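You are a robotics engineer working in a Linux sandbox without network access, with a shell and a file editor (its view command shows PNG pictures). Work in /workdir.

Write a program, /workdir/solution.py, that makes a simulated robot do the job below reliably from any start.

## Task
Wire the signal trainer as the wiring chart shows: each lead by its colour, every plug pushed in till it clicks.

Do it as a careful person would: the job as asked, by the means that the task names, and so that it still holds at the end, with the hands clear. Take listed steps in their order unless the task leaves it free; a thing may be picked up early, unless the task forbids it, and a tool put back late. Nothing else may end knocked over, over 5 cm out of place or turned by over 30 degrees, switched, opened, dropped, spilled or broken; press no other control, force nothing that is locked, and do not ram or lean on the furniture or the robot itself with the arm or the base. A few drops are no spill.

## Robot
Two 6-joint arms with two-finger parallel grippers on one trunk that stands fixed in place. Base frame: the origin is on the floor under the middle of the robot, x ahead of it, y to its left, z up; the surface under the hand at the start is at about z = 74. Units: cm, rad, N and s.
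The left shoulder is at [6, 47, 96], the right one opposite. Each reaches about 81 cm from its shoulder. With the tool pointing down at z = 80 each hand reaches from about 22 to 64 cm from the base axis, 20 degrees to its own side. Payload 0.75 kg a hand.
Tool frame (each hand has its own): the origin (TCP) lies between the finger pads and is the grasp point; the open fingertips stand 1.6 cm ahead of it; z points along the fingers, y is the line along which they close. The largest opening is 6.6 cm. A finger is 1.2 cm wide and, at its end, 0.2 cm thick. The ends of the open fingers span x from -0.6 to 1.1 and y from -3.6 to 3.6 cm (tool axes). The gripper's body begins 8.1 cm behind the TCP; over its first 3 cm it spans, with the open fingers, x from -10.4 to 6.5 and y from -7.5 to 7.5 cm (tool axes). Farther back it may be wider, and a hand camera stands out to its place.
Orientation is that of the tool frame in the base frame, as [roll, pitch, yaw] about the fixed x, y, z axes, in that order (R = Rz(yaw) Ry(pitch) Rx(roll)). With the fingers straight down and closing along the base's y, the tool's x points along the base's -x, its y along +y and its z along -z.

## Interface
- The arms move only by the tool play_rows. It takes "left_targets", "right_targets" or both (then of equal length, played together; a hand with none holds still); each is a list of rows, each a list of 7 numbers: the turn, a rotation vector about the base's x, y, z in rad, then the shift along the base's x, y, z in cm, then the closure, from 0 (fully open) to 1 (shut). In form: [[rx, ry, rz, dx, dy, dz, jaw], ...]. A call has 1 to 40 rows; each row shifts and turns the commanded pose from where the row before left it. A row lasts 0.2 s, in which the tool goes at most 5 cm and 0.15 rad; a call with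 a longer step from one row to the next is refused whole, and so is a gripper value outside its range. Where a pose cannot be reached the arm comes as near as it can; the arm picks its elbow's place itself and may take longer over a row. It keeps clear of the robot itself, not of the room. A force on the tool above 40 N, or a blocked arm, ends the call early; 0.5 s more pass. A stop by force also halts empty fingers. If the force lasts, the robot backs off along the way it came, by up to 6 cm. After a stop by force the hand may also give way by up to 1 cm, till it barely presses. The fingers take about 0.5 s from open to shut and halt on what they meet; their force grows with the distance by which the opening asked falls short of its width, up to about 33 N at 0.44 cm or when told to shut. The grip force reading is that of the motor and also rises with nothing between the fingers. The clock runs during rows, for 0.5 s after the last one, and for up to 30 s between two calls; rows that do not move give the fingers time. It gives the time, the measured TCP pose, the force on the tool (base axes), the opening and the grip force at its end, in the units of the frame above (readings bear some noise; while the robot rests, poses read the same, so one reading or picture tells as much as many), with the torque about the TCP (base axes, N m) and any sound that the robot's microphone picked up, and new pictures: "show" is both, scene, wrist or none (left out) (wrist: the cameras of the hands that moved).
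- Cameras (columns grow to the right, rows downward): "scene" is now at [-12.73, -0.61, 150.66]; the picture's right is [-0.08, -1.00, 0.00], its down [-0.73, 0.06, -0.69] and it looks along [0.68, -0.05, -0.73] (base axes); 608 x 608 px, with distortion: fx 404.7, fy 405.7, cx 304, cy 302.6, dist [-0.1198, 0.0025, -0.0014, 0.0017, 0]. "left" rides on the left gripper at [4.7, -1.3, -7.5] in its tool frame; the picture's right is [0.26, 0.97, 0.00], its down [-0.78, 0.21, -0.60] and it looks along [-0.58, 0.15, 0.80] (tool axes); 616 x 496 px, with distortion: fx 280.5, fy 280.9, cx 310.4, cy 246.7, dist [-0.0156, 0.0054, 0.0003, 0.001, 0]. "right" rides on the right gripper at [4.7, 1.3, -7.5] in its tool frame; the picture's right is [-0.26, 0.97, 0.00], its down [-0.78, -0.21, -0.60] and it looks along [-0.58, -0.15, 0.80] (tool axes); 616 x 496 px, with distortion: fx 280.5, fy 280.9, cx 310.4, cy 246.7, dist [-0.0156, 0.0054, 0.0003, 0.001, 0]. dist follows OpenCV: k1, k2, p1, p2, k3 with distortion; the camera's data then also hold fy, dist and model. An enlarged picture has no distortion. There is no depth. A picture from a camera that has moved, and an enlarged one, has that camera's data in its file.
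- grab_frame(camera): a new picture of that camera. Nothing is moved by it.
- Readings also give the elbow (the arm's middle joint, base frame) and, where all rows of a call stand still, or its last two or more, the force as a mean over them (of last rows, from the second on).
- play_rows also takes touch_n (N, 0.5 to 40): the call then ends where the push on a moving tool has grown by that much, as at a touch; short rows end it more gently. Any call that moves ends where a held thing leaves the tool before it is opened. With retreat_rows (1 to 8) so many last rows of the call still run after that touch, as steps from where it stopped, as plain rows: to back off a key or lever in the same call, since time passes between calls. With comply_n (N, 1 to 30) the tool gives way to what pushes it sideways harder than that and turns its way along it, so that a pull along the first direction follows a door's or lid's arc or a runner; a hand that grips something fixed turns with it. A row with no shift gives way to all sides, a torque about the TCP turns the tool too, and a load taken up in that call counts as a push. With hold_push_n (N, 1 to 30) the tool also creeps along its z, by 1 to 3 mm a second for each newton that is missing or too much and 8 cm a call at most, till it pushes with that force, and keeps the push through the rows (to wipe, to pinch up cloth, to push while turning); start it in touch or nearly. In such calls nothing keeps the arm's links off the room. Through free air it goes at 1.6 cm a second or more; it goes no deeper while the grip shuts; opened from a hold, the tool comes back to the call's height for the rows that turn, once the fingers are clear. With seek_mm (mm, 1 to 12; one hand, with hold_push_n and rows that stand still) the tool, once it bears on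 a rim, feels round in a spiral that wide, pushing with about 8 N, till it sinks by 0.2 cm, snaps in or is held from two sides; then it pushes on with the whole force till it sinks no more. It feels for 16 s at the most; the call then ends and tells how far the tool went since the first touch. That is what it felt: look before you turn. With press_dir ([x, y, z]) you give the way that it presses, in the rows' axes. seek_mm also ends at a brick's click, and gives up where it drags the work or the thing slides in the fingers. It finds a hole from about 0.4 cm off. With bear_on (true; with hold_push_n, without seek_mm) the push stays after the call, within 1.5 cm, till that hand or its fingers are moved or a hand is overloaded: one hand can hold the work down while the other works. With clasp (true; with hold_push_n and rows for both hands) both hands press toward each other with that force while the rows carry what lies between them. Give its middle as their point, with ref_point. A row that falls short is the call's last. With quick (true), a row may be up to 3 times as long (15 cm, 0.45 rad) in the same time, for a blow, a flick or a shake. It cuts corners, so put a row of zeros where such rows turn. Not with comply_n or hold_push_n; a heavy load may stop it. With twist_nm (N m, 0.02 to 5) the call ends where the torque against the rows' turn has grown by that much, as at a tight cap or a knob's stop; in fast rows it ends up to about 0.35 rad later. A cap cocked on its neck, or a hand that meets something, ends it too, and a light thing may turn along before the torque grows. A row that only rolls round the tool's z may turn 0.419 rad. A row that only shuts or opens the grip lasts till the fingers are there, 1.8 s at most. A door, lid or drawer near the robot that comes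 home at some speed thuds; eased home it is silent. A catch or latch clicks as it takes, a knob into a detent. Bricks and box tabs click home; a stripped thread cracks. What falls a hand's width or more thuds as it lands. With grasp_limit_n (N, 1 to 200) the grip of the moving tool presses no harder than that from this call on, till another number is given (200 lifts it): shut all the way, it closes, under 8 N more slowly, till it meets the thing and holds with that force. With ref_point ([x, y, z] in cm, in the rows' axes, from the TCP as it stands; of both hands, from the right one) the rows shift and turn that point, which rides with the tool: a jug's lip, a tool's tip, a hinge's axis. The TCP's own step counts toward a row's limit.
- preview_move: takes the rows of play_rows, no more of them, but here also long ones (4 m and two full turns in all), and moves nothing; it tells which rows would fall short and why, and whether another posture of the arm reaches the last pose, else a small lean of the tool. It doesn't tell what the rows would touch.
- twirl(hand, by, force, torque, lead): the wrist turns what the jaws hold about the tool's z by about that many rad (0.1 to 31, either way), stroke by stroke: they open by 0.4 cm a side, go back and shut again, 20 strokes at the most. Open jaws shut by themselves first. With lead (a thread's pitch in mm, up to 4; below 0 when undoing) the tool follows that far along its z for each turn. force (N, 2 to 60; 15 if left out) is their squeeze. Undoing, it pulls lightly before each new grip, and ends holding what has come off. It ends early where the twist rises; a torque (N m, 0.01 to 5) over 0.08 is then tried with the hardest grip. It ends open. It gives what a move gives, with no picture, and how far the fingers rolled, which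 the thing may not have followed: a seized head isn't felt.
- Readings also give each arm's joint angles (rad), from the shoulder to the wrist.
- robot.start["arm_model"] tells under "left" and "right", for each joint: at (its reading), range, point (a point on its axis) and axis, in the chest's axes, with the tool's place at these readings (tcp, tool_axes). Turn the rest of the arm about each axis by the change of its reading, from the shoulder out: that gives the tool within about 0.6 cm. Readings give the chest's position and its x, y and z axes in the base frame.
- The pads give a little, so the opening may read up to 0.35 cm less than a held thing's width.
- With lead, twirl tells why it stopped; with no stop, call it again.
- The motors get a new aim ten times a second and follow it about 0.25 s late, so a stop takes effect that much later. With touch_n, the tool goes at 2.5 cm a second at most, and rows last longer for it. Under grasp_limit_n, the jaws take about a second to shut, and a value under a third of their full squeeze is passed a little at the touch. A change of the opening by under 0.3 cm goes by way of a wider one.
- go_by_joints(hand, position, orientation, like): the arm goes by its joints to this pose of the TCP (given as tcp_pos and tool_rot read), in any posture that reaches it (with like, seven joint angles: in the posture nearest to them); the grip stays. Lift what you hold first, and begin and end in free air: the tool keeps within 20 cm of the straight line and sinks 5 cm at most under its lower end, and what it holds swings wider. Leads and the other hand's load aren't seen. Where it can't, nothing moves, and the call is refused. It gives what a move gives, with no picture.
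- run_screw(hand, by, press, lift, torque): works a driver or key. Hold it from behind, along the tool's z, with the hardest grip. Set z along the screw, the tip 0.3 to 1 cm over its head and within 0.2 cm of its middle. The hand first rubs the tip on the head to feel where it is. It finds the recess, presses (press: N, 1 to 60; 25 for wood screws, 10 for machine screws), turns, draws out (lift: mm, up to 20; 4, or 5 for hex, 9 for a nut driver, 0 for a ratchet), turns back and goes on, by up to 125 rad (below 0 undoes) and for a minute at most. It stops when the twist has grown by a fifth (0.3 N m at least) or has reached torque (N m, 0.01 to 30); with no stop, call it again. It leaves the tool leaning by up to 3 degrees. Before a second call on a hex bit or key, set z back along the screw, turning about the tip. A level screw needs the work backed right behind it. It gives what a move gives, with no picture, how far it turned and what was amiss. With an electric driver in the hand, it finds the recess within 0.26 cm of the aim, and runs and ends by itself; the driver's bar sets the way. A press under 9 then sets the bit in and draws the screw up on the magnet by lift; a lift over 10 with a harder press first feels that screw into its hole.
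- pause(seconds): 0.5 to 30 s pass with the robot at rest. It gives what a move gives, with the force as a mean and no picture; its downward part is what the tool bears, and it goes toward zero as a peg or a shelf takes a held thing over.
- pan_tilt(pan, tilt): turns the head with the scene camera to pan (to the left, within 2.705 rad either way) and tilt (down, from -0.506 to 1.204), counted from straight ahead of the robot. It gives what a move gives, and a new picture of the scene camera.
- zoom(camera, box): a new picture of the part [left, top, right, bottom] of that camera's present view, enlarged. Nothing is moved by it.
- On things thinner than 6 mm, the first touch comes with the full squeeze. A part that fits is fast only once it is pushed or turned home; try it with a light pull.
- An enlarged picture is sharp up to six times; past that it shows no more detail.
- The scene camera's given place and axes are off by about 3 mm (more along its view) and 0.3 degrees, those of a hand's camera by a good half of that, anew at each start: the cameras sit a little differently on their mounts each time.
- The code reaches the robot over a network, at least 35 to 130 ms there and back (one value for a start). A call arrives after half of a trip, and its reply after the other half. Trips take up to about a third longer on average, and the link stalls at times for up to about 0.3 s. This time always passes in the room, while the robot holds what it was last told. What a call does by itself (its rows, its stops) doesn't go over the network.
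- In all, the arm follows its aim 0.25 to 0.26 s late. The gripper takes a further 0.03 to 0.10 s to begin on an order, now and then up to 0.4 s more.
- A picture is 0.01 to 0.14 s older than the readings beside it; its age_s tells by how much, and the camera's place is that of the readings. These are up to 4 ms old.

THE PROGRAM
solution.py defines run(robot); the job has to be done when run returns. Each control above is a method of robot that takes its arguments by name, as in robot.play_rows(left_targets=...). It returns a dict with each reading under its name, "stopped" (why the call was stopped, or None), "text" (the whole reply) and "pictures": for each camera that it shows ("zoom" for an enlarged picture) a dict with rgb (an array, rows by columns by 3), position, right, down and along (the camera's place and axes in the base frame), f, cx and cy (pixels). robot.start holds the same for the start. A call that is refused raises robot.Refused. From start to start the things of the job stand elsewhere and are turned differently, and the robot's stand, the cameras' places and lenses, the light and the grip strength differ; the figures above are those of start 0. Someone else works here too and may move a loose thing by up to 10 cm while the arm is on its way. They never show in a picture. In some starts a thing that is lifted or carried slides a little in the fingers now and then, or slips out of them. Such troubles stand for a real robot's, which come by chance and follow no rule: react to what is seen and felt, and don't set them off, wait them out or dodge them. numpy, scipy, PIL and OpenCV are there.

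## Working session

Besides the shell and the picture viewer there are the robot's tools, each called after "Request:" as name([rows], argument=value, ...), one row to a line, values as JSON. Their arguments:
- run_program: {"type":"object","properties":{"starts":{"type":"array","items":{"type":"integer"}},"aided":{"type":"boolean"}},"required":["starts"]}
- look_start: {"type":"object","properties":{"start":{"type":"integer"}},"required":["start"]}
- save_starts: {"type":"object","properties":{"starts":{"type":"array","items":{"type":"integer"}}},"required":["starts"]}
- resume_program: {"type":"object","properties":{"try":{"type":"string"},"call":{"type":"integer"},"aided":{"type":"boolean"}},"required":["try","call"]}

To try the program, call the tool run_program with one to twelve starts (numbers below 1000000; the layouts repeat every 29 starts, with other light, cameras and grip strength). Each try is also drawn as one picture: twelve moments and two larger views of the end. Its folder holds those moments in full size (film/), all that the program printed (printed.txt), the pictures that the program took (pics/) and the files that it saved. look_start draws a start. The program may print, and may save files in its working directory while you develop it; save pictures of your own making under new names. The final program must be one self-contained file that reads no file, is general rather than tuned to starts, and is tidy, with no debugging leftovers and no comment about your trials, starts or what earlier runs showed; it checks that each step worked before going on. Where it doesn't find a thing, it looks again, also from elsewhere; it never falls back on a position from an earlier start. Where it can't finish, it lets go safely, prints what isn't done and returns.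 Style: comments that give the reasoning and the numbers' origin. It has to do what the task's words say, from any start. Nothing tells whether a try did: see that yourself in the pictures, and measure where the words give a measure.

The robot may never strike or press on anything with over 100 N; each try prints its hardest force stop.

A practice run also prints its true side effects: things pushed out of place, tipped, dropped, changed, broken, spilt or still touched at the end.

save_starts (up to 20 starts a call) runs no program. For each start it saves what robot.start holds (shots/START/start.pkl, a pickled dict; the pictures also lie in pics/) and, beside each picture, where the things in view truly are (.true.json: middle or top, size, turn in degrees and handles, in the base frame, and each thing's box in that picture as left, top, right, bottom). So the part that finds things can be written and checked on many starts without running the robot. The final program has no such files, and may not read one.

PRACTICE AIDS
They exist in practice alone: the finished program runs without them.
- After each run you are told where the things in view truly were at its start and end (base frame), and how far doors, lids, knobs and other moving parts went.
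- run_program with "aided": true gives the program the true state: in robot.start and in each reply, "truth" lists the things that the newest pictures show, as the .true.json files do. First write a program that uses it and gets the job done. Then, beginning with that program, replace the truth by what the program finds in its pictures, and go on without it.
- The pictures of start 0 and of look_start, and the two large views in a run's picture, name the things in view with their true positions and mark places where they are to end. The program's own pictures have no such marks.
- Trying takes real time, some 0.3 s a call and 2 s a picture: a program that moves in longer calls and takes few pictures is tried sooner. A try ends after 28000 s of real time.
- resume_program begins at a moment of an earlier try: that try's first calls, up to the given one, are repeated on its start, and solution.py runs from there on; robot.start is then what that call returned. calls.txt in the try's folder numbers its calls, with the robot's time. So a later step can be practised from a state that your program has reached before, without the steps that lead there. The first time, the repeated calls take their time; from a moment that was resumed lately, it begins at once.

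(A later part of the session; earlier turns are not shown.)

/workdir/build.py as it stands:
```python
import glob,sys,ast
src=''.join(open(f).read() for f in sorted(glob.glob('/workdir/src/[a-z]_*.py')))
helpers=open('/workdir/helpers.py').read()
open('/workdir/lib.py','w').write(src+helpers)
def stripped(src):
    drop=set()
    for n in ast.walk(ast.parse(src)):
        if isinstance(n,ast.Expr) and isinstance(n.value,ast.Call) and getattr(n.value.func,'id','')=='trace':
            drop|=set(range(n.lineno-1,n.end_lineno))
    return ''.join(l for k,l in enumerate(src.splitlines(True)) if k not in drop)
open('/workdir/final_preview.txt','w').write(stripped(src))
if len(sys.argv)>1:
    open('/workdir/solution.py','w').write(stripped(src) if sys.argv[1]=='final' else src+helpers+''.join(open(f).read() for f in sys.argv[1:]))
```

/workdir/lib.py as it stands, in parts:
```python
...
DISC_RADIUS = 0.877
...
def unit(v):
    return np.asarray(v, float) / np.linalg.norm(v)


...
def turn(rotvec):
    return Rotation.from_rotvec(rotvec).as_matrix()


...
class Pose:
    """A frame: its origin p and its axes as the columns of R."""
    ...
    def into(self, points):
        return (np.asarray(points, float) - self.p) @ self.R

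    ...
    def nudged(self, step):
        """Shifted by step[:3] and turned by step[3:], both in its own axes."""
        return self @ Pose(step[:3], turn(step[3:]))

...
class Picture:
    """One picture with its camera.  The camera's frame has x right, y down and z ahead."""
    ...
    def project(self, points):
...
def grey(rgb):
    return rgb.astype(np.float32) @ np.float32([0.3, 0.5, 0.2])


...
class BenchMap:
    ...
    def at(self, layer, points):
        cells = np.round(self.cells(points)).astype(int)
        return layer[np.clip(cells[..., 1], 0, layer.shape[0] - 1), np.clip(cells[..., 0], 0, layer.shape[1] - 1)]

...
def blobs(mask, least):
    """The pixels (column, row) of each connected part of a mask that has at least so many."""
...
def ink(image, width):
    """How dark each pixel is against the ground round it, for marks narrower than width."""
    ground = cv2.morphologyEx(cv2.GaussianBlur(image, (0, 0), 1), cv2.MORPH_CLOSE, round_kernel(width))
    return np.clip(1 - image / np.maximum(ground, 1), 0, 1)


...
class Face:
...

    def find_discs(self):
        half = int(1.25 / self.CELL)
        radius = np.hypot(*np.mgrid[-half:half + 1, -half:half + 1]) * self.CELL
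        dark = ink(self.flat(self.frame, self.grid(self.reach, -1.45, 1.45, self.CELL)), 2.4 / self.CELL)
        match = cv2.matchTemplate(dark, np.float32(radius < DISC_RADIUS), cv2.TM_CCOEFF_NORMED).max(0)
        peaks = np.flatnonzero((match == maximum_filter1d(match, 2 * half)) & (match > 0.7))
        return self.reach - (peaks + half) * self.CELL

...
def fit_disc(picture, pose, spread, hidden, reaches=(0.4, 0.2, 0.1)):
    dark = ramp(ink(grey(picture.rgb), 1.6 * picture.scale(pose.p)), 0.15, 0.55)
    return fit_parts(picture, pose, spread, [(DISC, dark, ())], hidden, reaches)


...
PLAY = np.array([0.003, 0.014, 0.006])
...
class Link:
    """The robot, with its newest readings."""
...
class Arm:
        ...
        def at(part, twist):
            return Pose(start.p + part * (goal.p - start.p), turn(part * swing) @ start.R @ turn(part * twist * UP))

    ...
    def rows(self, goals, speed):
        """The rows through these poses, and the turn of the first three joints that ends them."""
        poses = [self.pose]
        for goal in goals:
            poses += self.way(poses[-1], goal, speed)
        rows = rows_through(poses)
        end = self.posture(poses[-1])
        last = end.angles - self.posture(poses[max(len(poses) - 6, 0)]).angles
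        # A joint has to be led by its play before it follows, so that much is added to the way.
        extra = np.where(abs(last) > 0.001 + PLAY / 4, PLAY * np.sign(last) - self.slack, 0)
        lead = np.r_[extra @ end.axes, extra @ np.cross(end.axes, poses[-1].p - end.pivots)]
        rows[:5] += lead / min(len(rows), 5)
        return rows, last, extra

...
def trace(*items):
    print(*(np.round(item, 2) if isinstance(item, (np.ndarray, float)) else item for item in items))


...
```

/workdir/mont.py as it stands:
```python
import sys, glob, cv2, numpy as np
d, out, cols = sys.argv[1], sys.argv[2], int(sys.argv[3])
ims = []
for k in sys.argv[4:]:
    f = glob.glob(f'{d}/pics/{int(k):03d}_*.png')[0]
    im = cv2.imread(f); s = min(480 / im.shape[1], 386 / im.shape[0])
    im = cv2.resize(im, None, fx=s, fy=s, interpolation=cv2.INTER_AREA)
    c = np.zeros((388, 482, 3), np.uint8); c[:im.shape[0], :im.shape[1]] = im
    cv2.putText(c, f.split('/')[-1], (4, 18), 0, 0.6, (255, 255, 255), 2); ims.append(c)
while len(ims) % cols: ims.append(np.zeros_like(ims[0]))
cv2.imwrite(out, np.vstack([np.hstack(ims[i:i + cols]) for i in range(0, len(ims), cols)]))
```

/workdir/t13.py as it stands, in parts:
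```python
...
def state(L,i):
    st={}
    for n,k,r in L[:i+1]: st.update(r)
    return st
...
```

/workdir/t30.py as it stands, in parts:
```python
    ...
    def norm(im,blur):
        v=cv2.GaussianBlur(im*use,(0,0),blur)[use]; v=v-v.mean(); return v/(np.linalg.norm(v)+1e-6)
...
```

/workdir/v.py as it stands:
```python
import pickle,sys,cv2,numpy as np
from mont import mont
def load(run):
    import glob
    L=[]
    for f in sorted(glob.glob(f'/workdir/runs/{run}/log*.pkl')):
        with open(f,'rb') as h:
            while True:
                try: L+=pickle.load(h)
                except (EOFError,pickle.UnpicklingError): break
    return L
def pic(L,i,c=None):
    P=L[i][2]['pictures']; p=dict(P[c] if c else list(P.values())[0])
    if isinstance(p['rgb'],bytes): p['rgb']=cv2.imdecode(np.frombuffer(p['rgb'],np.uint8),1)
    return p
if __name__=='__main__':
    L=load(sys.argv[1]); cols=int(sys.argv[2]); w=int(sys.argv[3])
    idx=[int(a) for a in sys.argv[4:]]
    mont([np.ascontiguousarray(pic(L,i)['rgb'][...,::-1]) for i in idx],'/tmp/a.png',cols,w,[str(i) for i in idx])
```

View /workdir/m_all.png

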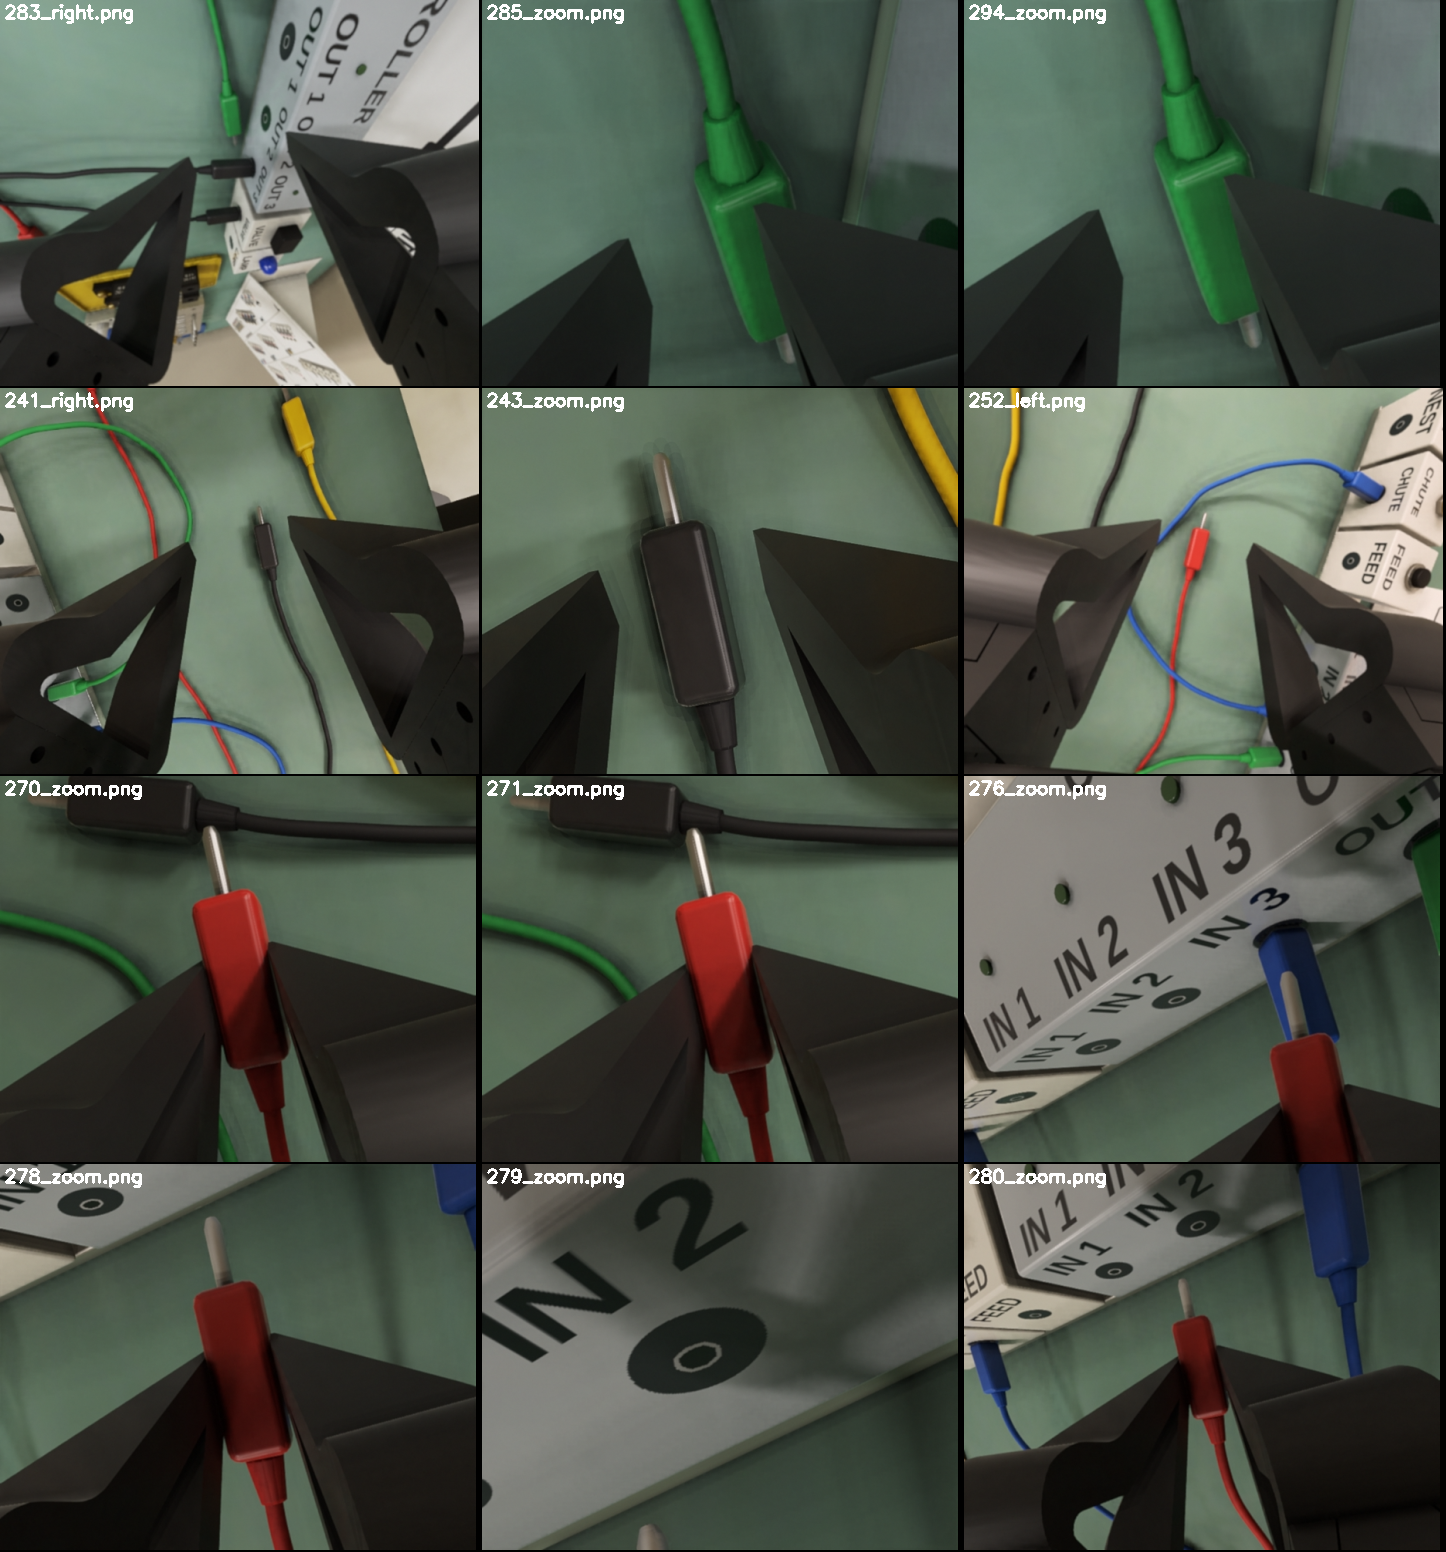

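```bash
cd /workdir && grep -n -A12 "^def ink\|^def blobs" src/d_trainer.py && cat runs/030_start519/pics/279_zoom.json && python3 build.py && cat > t519.py <<'EOF'
from lib import *
import json
def load(d, k):
    import glob
    f = glob.glob(f'{d}/pics/{k:03d}_*.png')[0]
    j = json.load(open(f[:-3] + 'json')); j['rgb'] = cv2.imread(f)[..., ::-1]
    return Picture(j)
rows = []
for k in (276, 279, 280):
    p = load('runs/030_start519', k)
    exp = Pose([54.2, -0.2, 77.6], np.eye(3))
    scale = p.scale(exp.p)
    v = ink(grey(p.rgb), 1.6 * scale)
    print(k, p.rgb.shape, scale, p.project(exp.p))
    ims = [p.rgb[..., ::-1]] + [cv2.cvtColor(np.uint8(v > t) * 255, cv2.COLOR_GRAY2BGR) for t in (0.35, 0.45, 0.55)]
    rows.append(np.hstack([cv2.resize(np.ascontiguousarray(i), (380, 306), interpolation=cv2.INTER_AREA) for i in ims]))
cv2.imwrite('m519b.png', np.vstack(rows))
EOF
python3 t519.py
```

```text
5:def blobs(mask, least):
6-    """The pixels (column, row) of each connected part of a mask that has at least so many."""
7-    count, labels, stats, _ = cv2.connectedComponentsWithStats(np.uint8(mask))
8-    for k in range(1, count):
9-        left, top, width, height, area = stats[k]
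10-        if area >= least:
11-            yield np.argwhere(labels[top:top + height, left:left + width] == k)[:, ::-1] + [left, top]
12-
13-
14:def ink(image, width):
15-    """How dark each pixel is against the ground round it, for marks narrower than width."""
16-    ground = cv2.morphologyEx(cv2.GaussianBlur(image, (0, 0), 1), cv2.MORPH_CLOSE, round_kernel(width))
17-    return np.clip(1 - image / np.maximum(ground, 1), 0, 1)
18-
19-
20-def find_row(pictures):
21-    """The trainer's frame from its row of dark discs, and the row's ends along that frame's y.
22-
23-    The frame's x points into the sockets, and its origin lies between the outer ones."""
24-    spots = []
25-    for picture in pictures:
26-        scale = picture.focal[0] / 100      # pixels to a cm at the back of the bench
{"position": [47.15, -2.72, 88.46], "right": [-0.1394, -0.8869, -0.4406], "down": [-0.9864, 0.0853, 0.1403], "along": [-0.0869, 0.4541, -0.8867], "f": 1140.6, "cx": 306.5, "cy": 1012.7, "age_s": 0.045}276 (500, 616, 3) 39.59988097338664 [318.85624438 227.50085811]
279 (500, 616, 3) 112.24794117033028 [482.38329413  85.15880872]
280 (500, 616, 3) 35.531798362447994 [367.87318428  27.80775764]
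```

View /workdir/m519b.png

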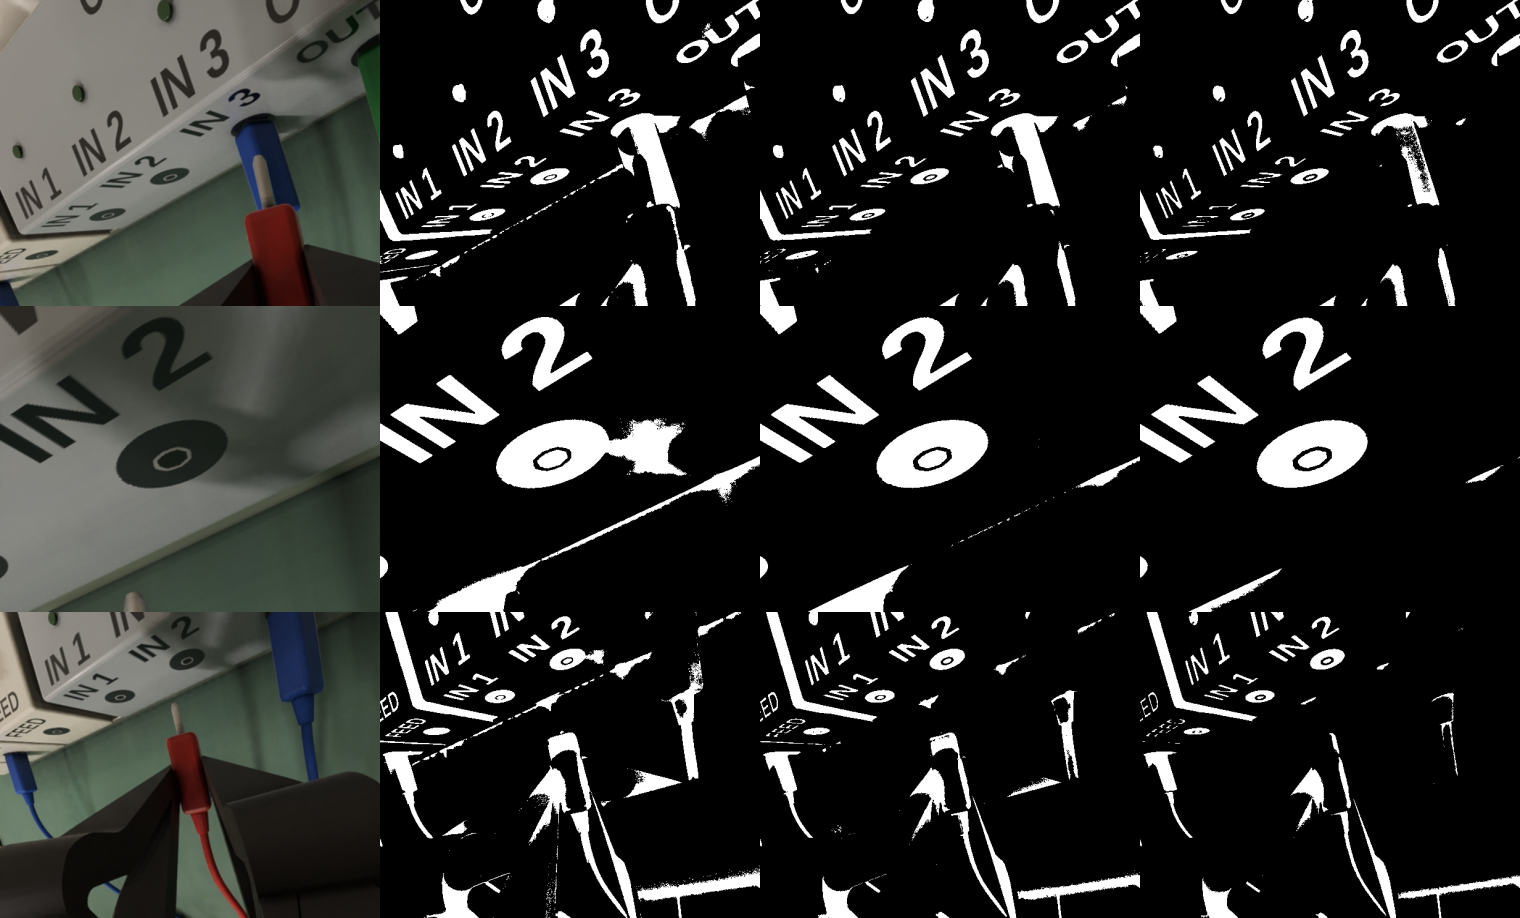

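```bash
cd /workdir && cp -r src src_030 && cat > trows.py <<'EOF'
from lib import *
import pickle, glob
class R: start = pickle.load(open(sorted(glob.glob('shots/*/start.pkl'))[0], 'rb'))
link = Link(R); arm = Arm(link, 'right'); rng = np.random.default_rng(0)
bad = {}
for n in range(6000):
    p = [rng.uniform(25, 50), rng.uniform(-35, 5), rng.uniform(76, 100)]
    Rm = turn(rng.normal(0, 0.3, 3)) @ np.diag([-1, 1, -1])
    link.state['right_tcp_pos'], link.state['right_tool_rot'] = p, Rotation.from_matrix(Rm).as_euler('xyz')
    arm.slack = PLAY * rng.choice([-1, 1], 3)
    speed = rng.choice([1.0, 2.0, 3.5, 4.0])
    goal = arm.pose.nudged(np.r_[unit(rng.normal(size=3)) * rng.uniform(0, 2.5) * speed, unit(rng.normal(size=3)) * rng.uniform(0, 0.3)])
    rows = arm.rows([goal], speed)[0]
    a, b = np.linalg.norm(rows[:, :3], axis=1).max(), np.linalg.norm(rows[:, 3:], axis=1).max()
    if a > 0.15 or b > 5: bad[len(rows), a > 0.15, b > 5] = bad.get((len(rows), a > 0.15, b > 5), 0) + 1
print('too long (rows, turn, shift):', bad)
EOF
cat > t519c.py <<'EOF'
exec(open('t519.py').read().split('rows = []')[0])
for k in (279, 280):
    p = load('runs/030_start519', k)
    print(k, [np.round(d.p, 2) for d in find_discs(p, Pose([54.2, 0.3, 77.4], np.eye(3)), 3.0, np.zeros(p.rgb.shape[:2], np.uint8))])
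EOF
echo before; python3 trows.py; python3 t519c.py
python3 - <<'EOF'
f = '/workdir/src/e_near.py'; s = open(f).read()
old = s[s.index('def find_discs'):]
new = '''def disc_guesses(picture, expected, mask):
    """The pose of each mark in a mask that is about round on the socket's face."""
    for pixels in blobs(mask, 0.3 * picture.scale(expected.p) ** 2):
        rays = picture.rays(pixels) @ expected.R
        if rays[:, 0].min() < 0.05:
            continue
        # On a face 1 cm from the camera the disc would be this small, which gives its distance.
        flat = rays / rays[:, :1]
        _, wide, high = flat.std(0)
        if 0.55 < high / wide < 1.8:
            yield Pose(picture.pose.p + expected.R @ flat.mean(0) * DISC_RADIUS / 2 / wide, expected.R)


def find_discs(picture, expected, within, hidden):
    """The poses of the sockets in a hand's picture that are so near to one that is expected."""
    dark = ink(grey(picture.rgb), 1.6 * picture.scale(expected.p)) * (hidden == 0)
    # The lower level finds a disc in glare.  Shade reaches 0.4, so the higher one frees a disc that touches some.
    for level in (0.35, 0.5):
        for pose in sorted(disc_guesses(picture, expected, dark > level), key=lambda at: abs(expected.into(at.p)[1])):
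            if np.all(abs(expected.into(pose.p)) < within):
                pose, share = fit_disc(picture, pose, [1, 1, 1, 0.01, 0.07, 0.07], hidden, (0.2, 0.1))
                if share > 0.6:
                    yield pose
'''
open(f, 'w').write(s.replace(old, new))
f = '/workdir/src/f_arm.py'; s = open(f).read()
old = '''        rows[:5] += lead / min(len(rows), 5)
'''
new = old + '''        # That can take a row past the robot's limit of 0.15 rad and 5 cm; then all go in halves.
        if np.any(np.linalg.norm(rows.reshape(-1, 2, 3), axis=2) > [0.148, 4.9]):
            rows = np.repeat(rows / 2, 2, axis=0)
'''
assert s.count(old) == 1
open(f, 'w').write(s.replace(old, new))
EOF
python3 build.py; echo after; python3 trows.py; python3 t519c.py; cat replay.py | head -60; ls runs | grep -E "^02[0-7]" | cut -c1-3 | uniq -c
```

```text
before
too long (rows, turn, shift): {(1, np.False_, np.True_): 3, (1, np.True_, np.False_): 2}
279 []
280 []
after
too long (rows, turn, shift): {}
279 [array([53.41,  1.8 , 77.98])]
280 [array([53.41,  1.8 , 78.01])]
# feed a logged run's replies to the present code: replay.py MODULE RUN...   (trace goes to /tmp/replay_RUN.txt)
from v import *
import importlib,sys,time,io,contextlib
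from multiprocessing import Pool
class Diverged(BaseException): pass
class Fake:
    class Refused(Exception): pass
    def __init__(s,L): s.L=L; s.i=0; s.start=L[0][2]; s.worst=0
    def __getattr__(s,name):
        def call(**k):
            s.i+=1
            if s.i>=len(s.L) or s.L[s.i][0]!=name or set(k)!=set(s.L[s.i][1]): raise Diverged(f'{s.i} {name}')
            n,k0,r=s.L[s.i]; r=dict(r)
            if name=='play_rows':
                key=list(k)[0]; s.worst=max(s.worst,np.abs(np.array(k[key])[:,3:6].sum(0)-np.array(k0[key])[:,3:6].sum(0)).max())
            if r.get('pictures'): r['pictures']={c:pic(s.L,s.i,c) for c in r['pictures']}
            return r
        return call
def one(a):
    mod,run=a
    m=importlib.import_module(mod); L=load(run); f=Fake(L); out=open(f'/tmp/replay_{run}.txt','w')
    np.set_printoptions(precision=2,suppress=True,linewidth=200)
    m.trace=lambda *items: print(f'[{f.i}]',*(np.round(x,2) if isinstance(x,(np.ndarray,float)) else x for x in items),file=out,flush=True)
    t=time.time(); buf=io.StringIO()
    try:
        with contextlib.redirect_stdout(buf): m.run(f)
        res='end'
    except Diverged as d: res=f'diverged at {d}'
    return f'{run} {res} of {len(L)} worst shift diff {f.worst:.3f} {time.time()-t:.0f}s {buf.getvalue()!r}'
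if __name__=='__main__':
    with Pool(2) as P:
        for r in P.imap(one,[(sys.argv[1],r) for r in sys.argv[2:]]): print(r,flush=True)
      8 020
     10 021
      1 022
      4 023
     10 024
     10 027
```

```bash
cd /workdir && timeout 560 python3 replay.py lib $(ls runs | grep ^027_) 2>&1 | cut -c1-260
```

```text
Traceback (most recent call last):
  File "/workdir/replay.py", line 2, in <module>
    from v import *
  File "/workdir/v.py", line 2, in <module>
    from mont import mont
  File "/workdir/mont.py", line 2, in <module>
    d, out, cols = sys.argv[1], sys.argv[2], int(sys.argv[3])
                                             ~~~^^^^^^^^^^^^^
ValueError: invalid literal for int() with base 10: '027_start408'
```

```bash
cd /workdir && mv mont.py picsheet.py && cat v.py && grep -n "mont(" *.py | cut -c1-170 | head -8
```

```text
import pickle,sys,cv2,numpy as np
from mont import mont
def load(run):
    import glob
    L=[]
    for f in sorted(glob.glob(f'/workdir/runs/{run}/log*.pkl')):
        with open(f,'rb') as h:
            while True:
                try: L+=pickle.load(h)
                except (EOFError,pickle.UnpicklingError): break
    return L
def pic(L,i,c=None):
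    P=L[i][2]['pictures']; p=dict(P[c] if c else list(P.values())[0])
    if isinstance(p['rgb'],bytes): p['rgb']=cv2.imdecode(np.frombuffer(p['rgb'],np.uint8),1)
    return p
if __name__=='__main__':
    L=load(sys.argv[1]); cols=int(sys.argv[2]); w=int(sys.argv[3])
    idx=[int(a) for a in sys.argv[4:]]
    mont([np.ascontiguousarray(pic(L,i)['rgb'][...,::-1]) for i in idx],'/tmp/a.png',cols,w,[str(i) for i in idx])
sc.py:20:mont(ims,'/tmp/a.png',cols,{1:738,2:738,3:600,4:470,5:390}[cols],names)
t13.py:23:    mont(ims,'/tmp/a.png',4,350)
t26.py:9:mont(ims,'/tmp/b.png',4,220)
t28.py:5:mont(ims,'/tmp/a.png',2,700)
t30.py:56:            if len(sys.argv)>2 and i==int(sys.argv[2]): mont([cv2.cvtColor(np.uint8(255-255*x),cv2.COLOR_GRAY2BGR) for x in dbg],'/tmp/a.png',3,500)
t35.py:15:mont(ims,'/tmp/a.png',2,900)
t48.py:15:mont([np.ascontiguousarray(r[5][...,::-1]) for r in rows[:4]],'/tmp/a.png',4,380,[f'{r[2][9:]}:{r[3]} {r[0]:.2f} {r[1]:.2f}' for r in rows[:4]])
t50.py:25:  mont(ims,'/tmp/a.png',3,420)
```

```bash
cd /workdir && cat > mont.py <<'EOF'
import cv2, numpy as np
def mont(ims, out, cols, w, names=None):
    ims = [cv2.imread(i) if isinstance(i, str) else i for i in ims]
    ims = [cv2.resize(i, (w, int(i.shape[0] * w / i.shape[1])), interpolation=cv2.INTER_AREA) for i in ims]
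    h = max(i.shape[0] for i in ims); sheet = np.zeros((h * -(-len(ims) // cols), w * cols, 3), np.uint8)
    for k, i in enumerate(ims):
        if names: cv2.putText(i, str(names[k]), (4, 18), 0, 0.6, (255, 255, 255), 2)
        y, x = h * (k // cols), w * (k % cols); sheet[y:y + i.shape[0], x:x + w] = i
    cv2.imwrite(out, sheet)
EOF
timeout 570 python3 replay.py lib $(ls runs | grep ^027_) 2>&1 | cut -c1-260
```

```text
027_start404 end of 544 worst shift diff 0.000 218s 'All leads are wired.\n'
027_start408 end of 458 worst shift diff 0.000 173s 'All leads are wired.\n'
027_start409 end of 550 worst shift diff 0.000 219s 'All leads are wired.\n'
027_start417 end of 521 worst shift diff 0.000 194s 'All leads are wired.\n'
```

```bash
cd /workdir && pkill -f "replay.py lib"; python3 build.py final && python3 undef.py solution.py; python3 -m py_compile solution.py && awk 'length>120' solution.py | wc -l; grep -c "trace(" solution.py; diff final_029.py solution.py; md5sum solution.py; cp solution.py final_031.py
```

```text
undefined {}
unused []
long lines []
0
0
746,750c746,748
< def find_discs(picture, expected, within, hidden):
<     """The poses of the sockets in a hand's picture that are so near to one that is expected."""
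<     scale = picture.scale(expected.p)
<     discs = []
<     for pixels in blobs((ink(grey(picture.rgb), 1.6 * scale) > 0.35) & (hidden == 0), 0.3 * scale ** 2):
---
> def disc_guesses(picture, expected, mask):
>     """The pose of each mark in a mask that is about round on the socket's face."""
>     for pixels in blobs(mask, 0.3 * picture.scale(expected.p) ** 2):
757,763c755,768
<         pose = Pose(picture.pose.p + expected.R @ flat.mean(0) * DISC_RADIUS / 2 / wide, expected.R)
<         if 0.55 < high / wide < 1.8 and np.all(abs(expected.into(pose.p)) < within):
<             discs.append(pose)
<     for pose in sorted(discs, key=lambda pose: abs(expected.into(pose.p)[1])):
<         pose, share = fit_disc(picture, pose, [1, 1, 1, 0.01, 0.07, 0.07], hidden, (0.2, 0.1))
<         if share > 0.6:
<             yield pose
---
>         if 0.55 < high / wide < 1.8:
>             yield Pose(picture.pose.p + expected.R @ flat.mean(0) * DISC_RADIUS / 2 / wide, expected.R)
> 
> 
> def find_discs(picture, expected, within, hidden):
>     """The poses of the sockets in a hand's picture that are so near to one that is expected."""
>     dark = ink(grey(picture.rgb), 1.6 * picture.scale(expected.p)) * (hidden == 0)
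>     # The lower level finds a disc in glare.  Shade reaches 0.4, so the higher one frees a disc that touches some.
>     for level in (0.35, 0.5):
>         for pose in sorted(disc_guesses(picture, expected, dark > level), key=lambda at: abs(expected.into(at.p)[1])):
>             if np.all(abs(expected.into(pose.p)) < within):
>                 pose, share = fit_disc(picture, pose, [1, 1, 1, 0.01, 0.07, 0.07], hidden, (0.2, 0.1))
>                 if share > 0.6:
>                     yield pose
895a901,903
>         # That can take a row past the robot's limit of 0.15 rad and 5 cm; then all go in halves.
>         if np.any(np.linalg.norm(rows.reshape(-1, 2, 3), axis=2) > [0.148, 4.9]):
>             rows = np.repeat(rows / 2, 2, axis=0)
19e6344babfddeea67fa054fde421361  solution.py
```

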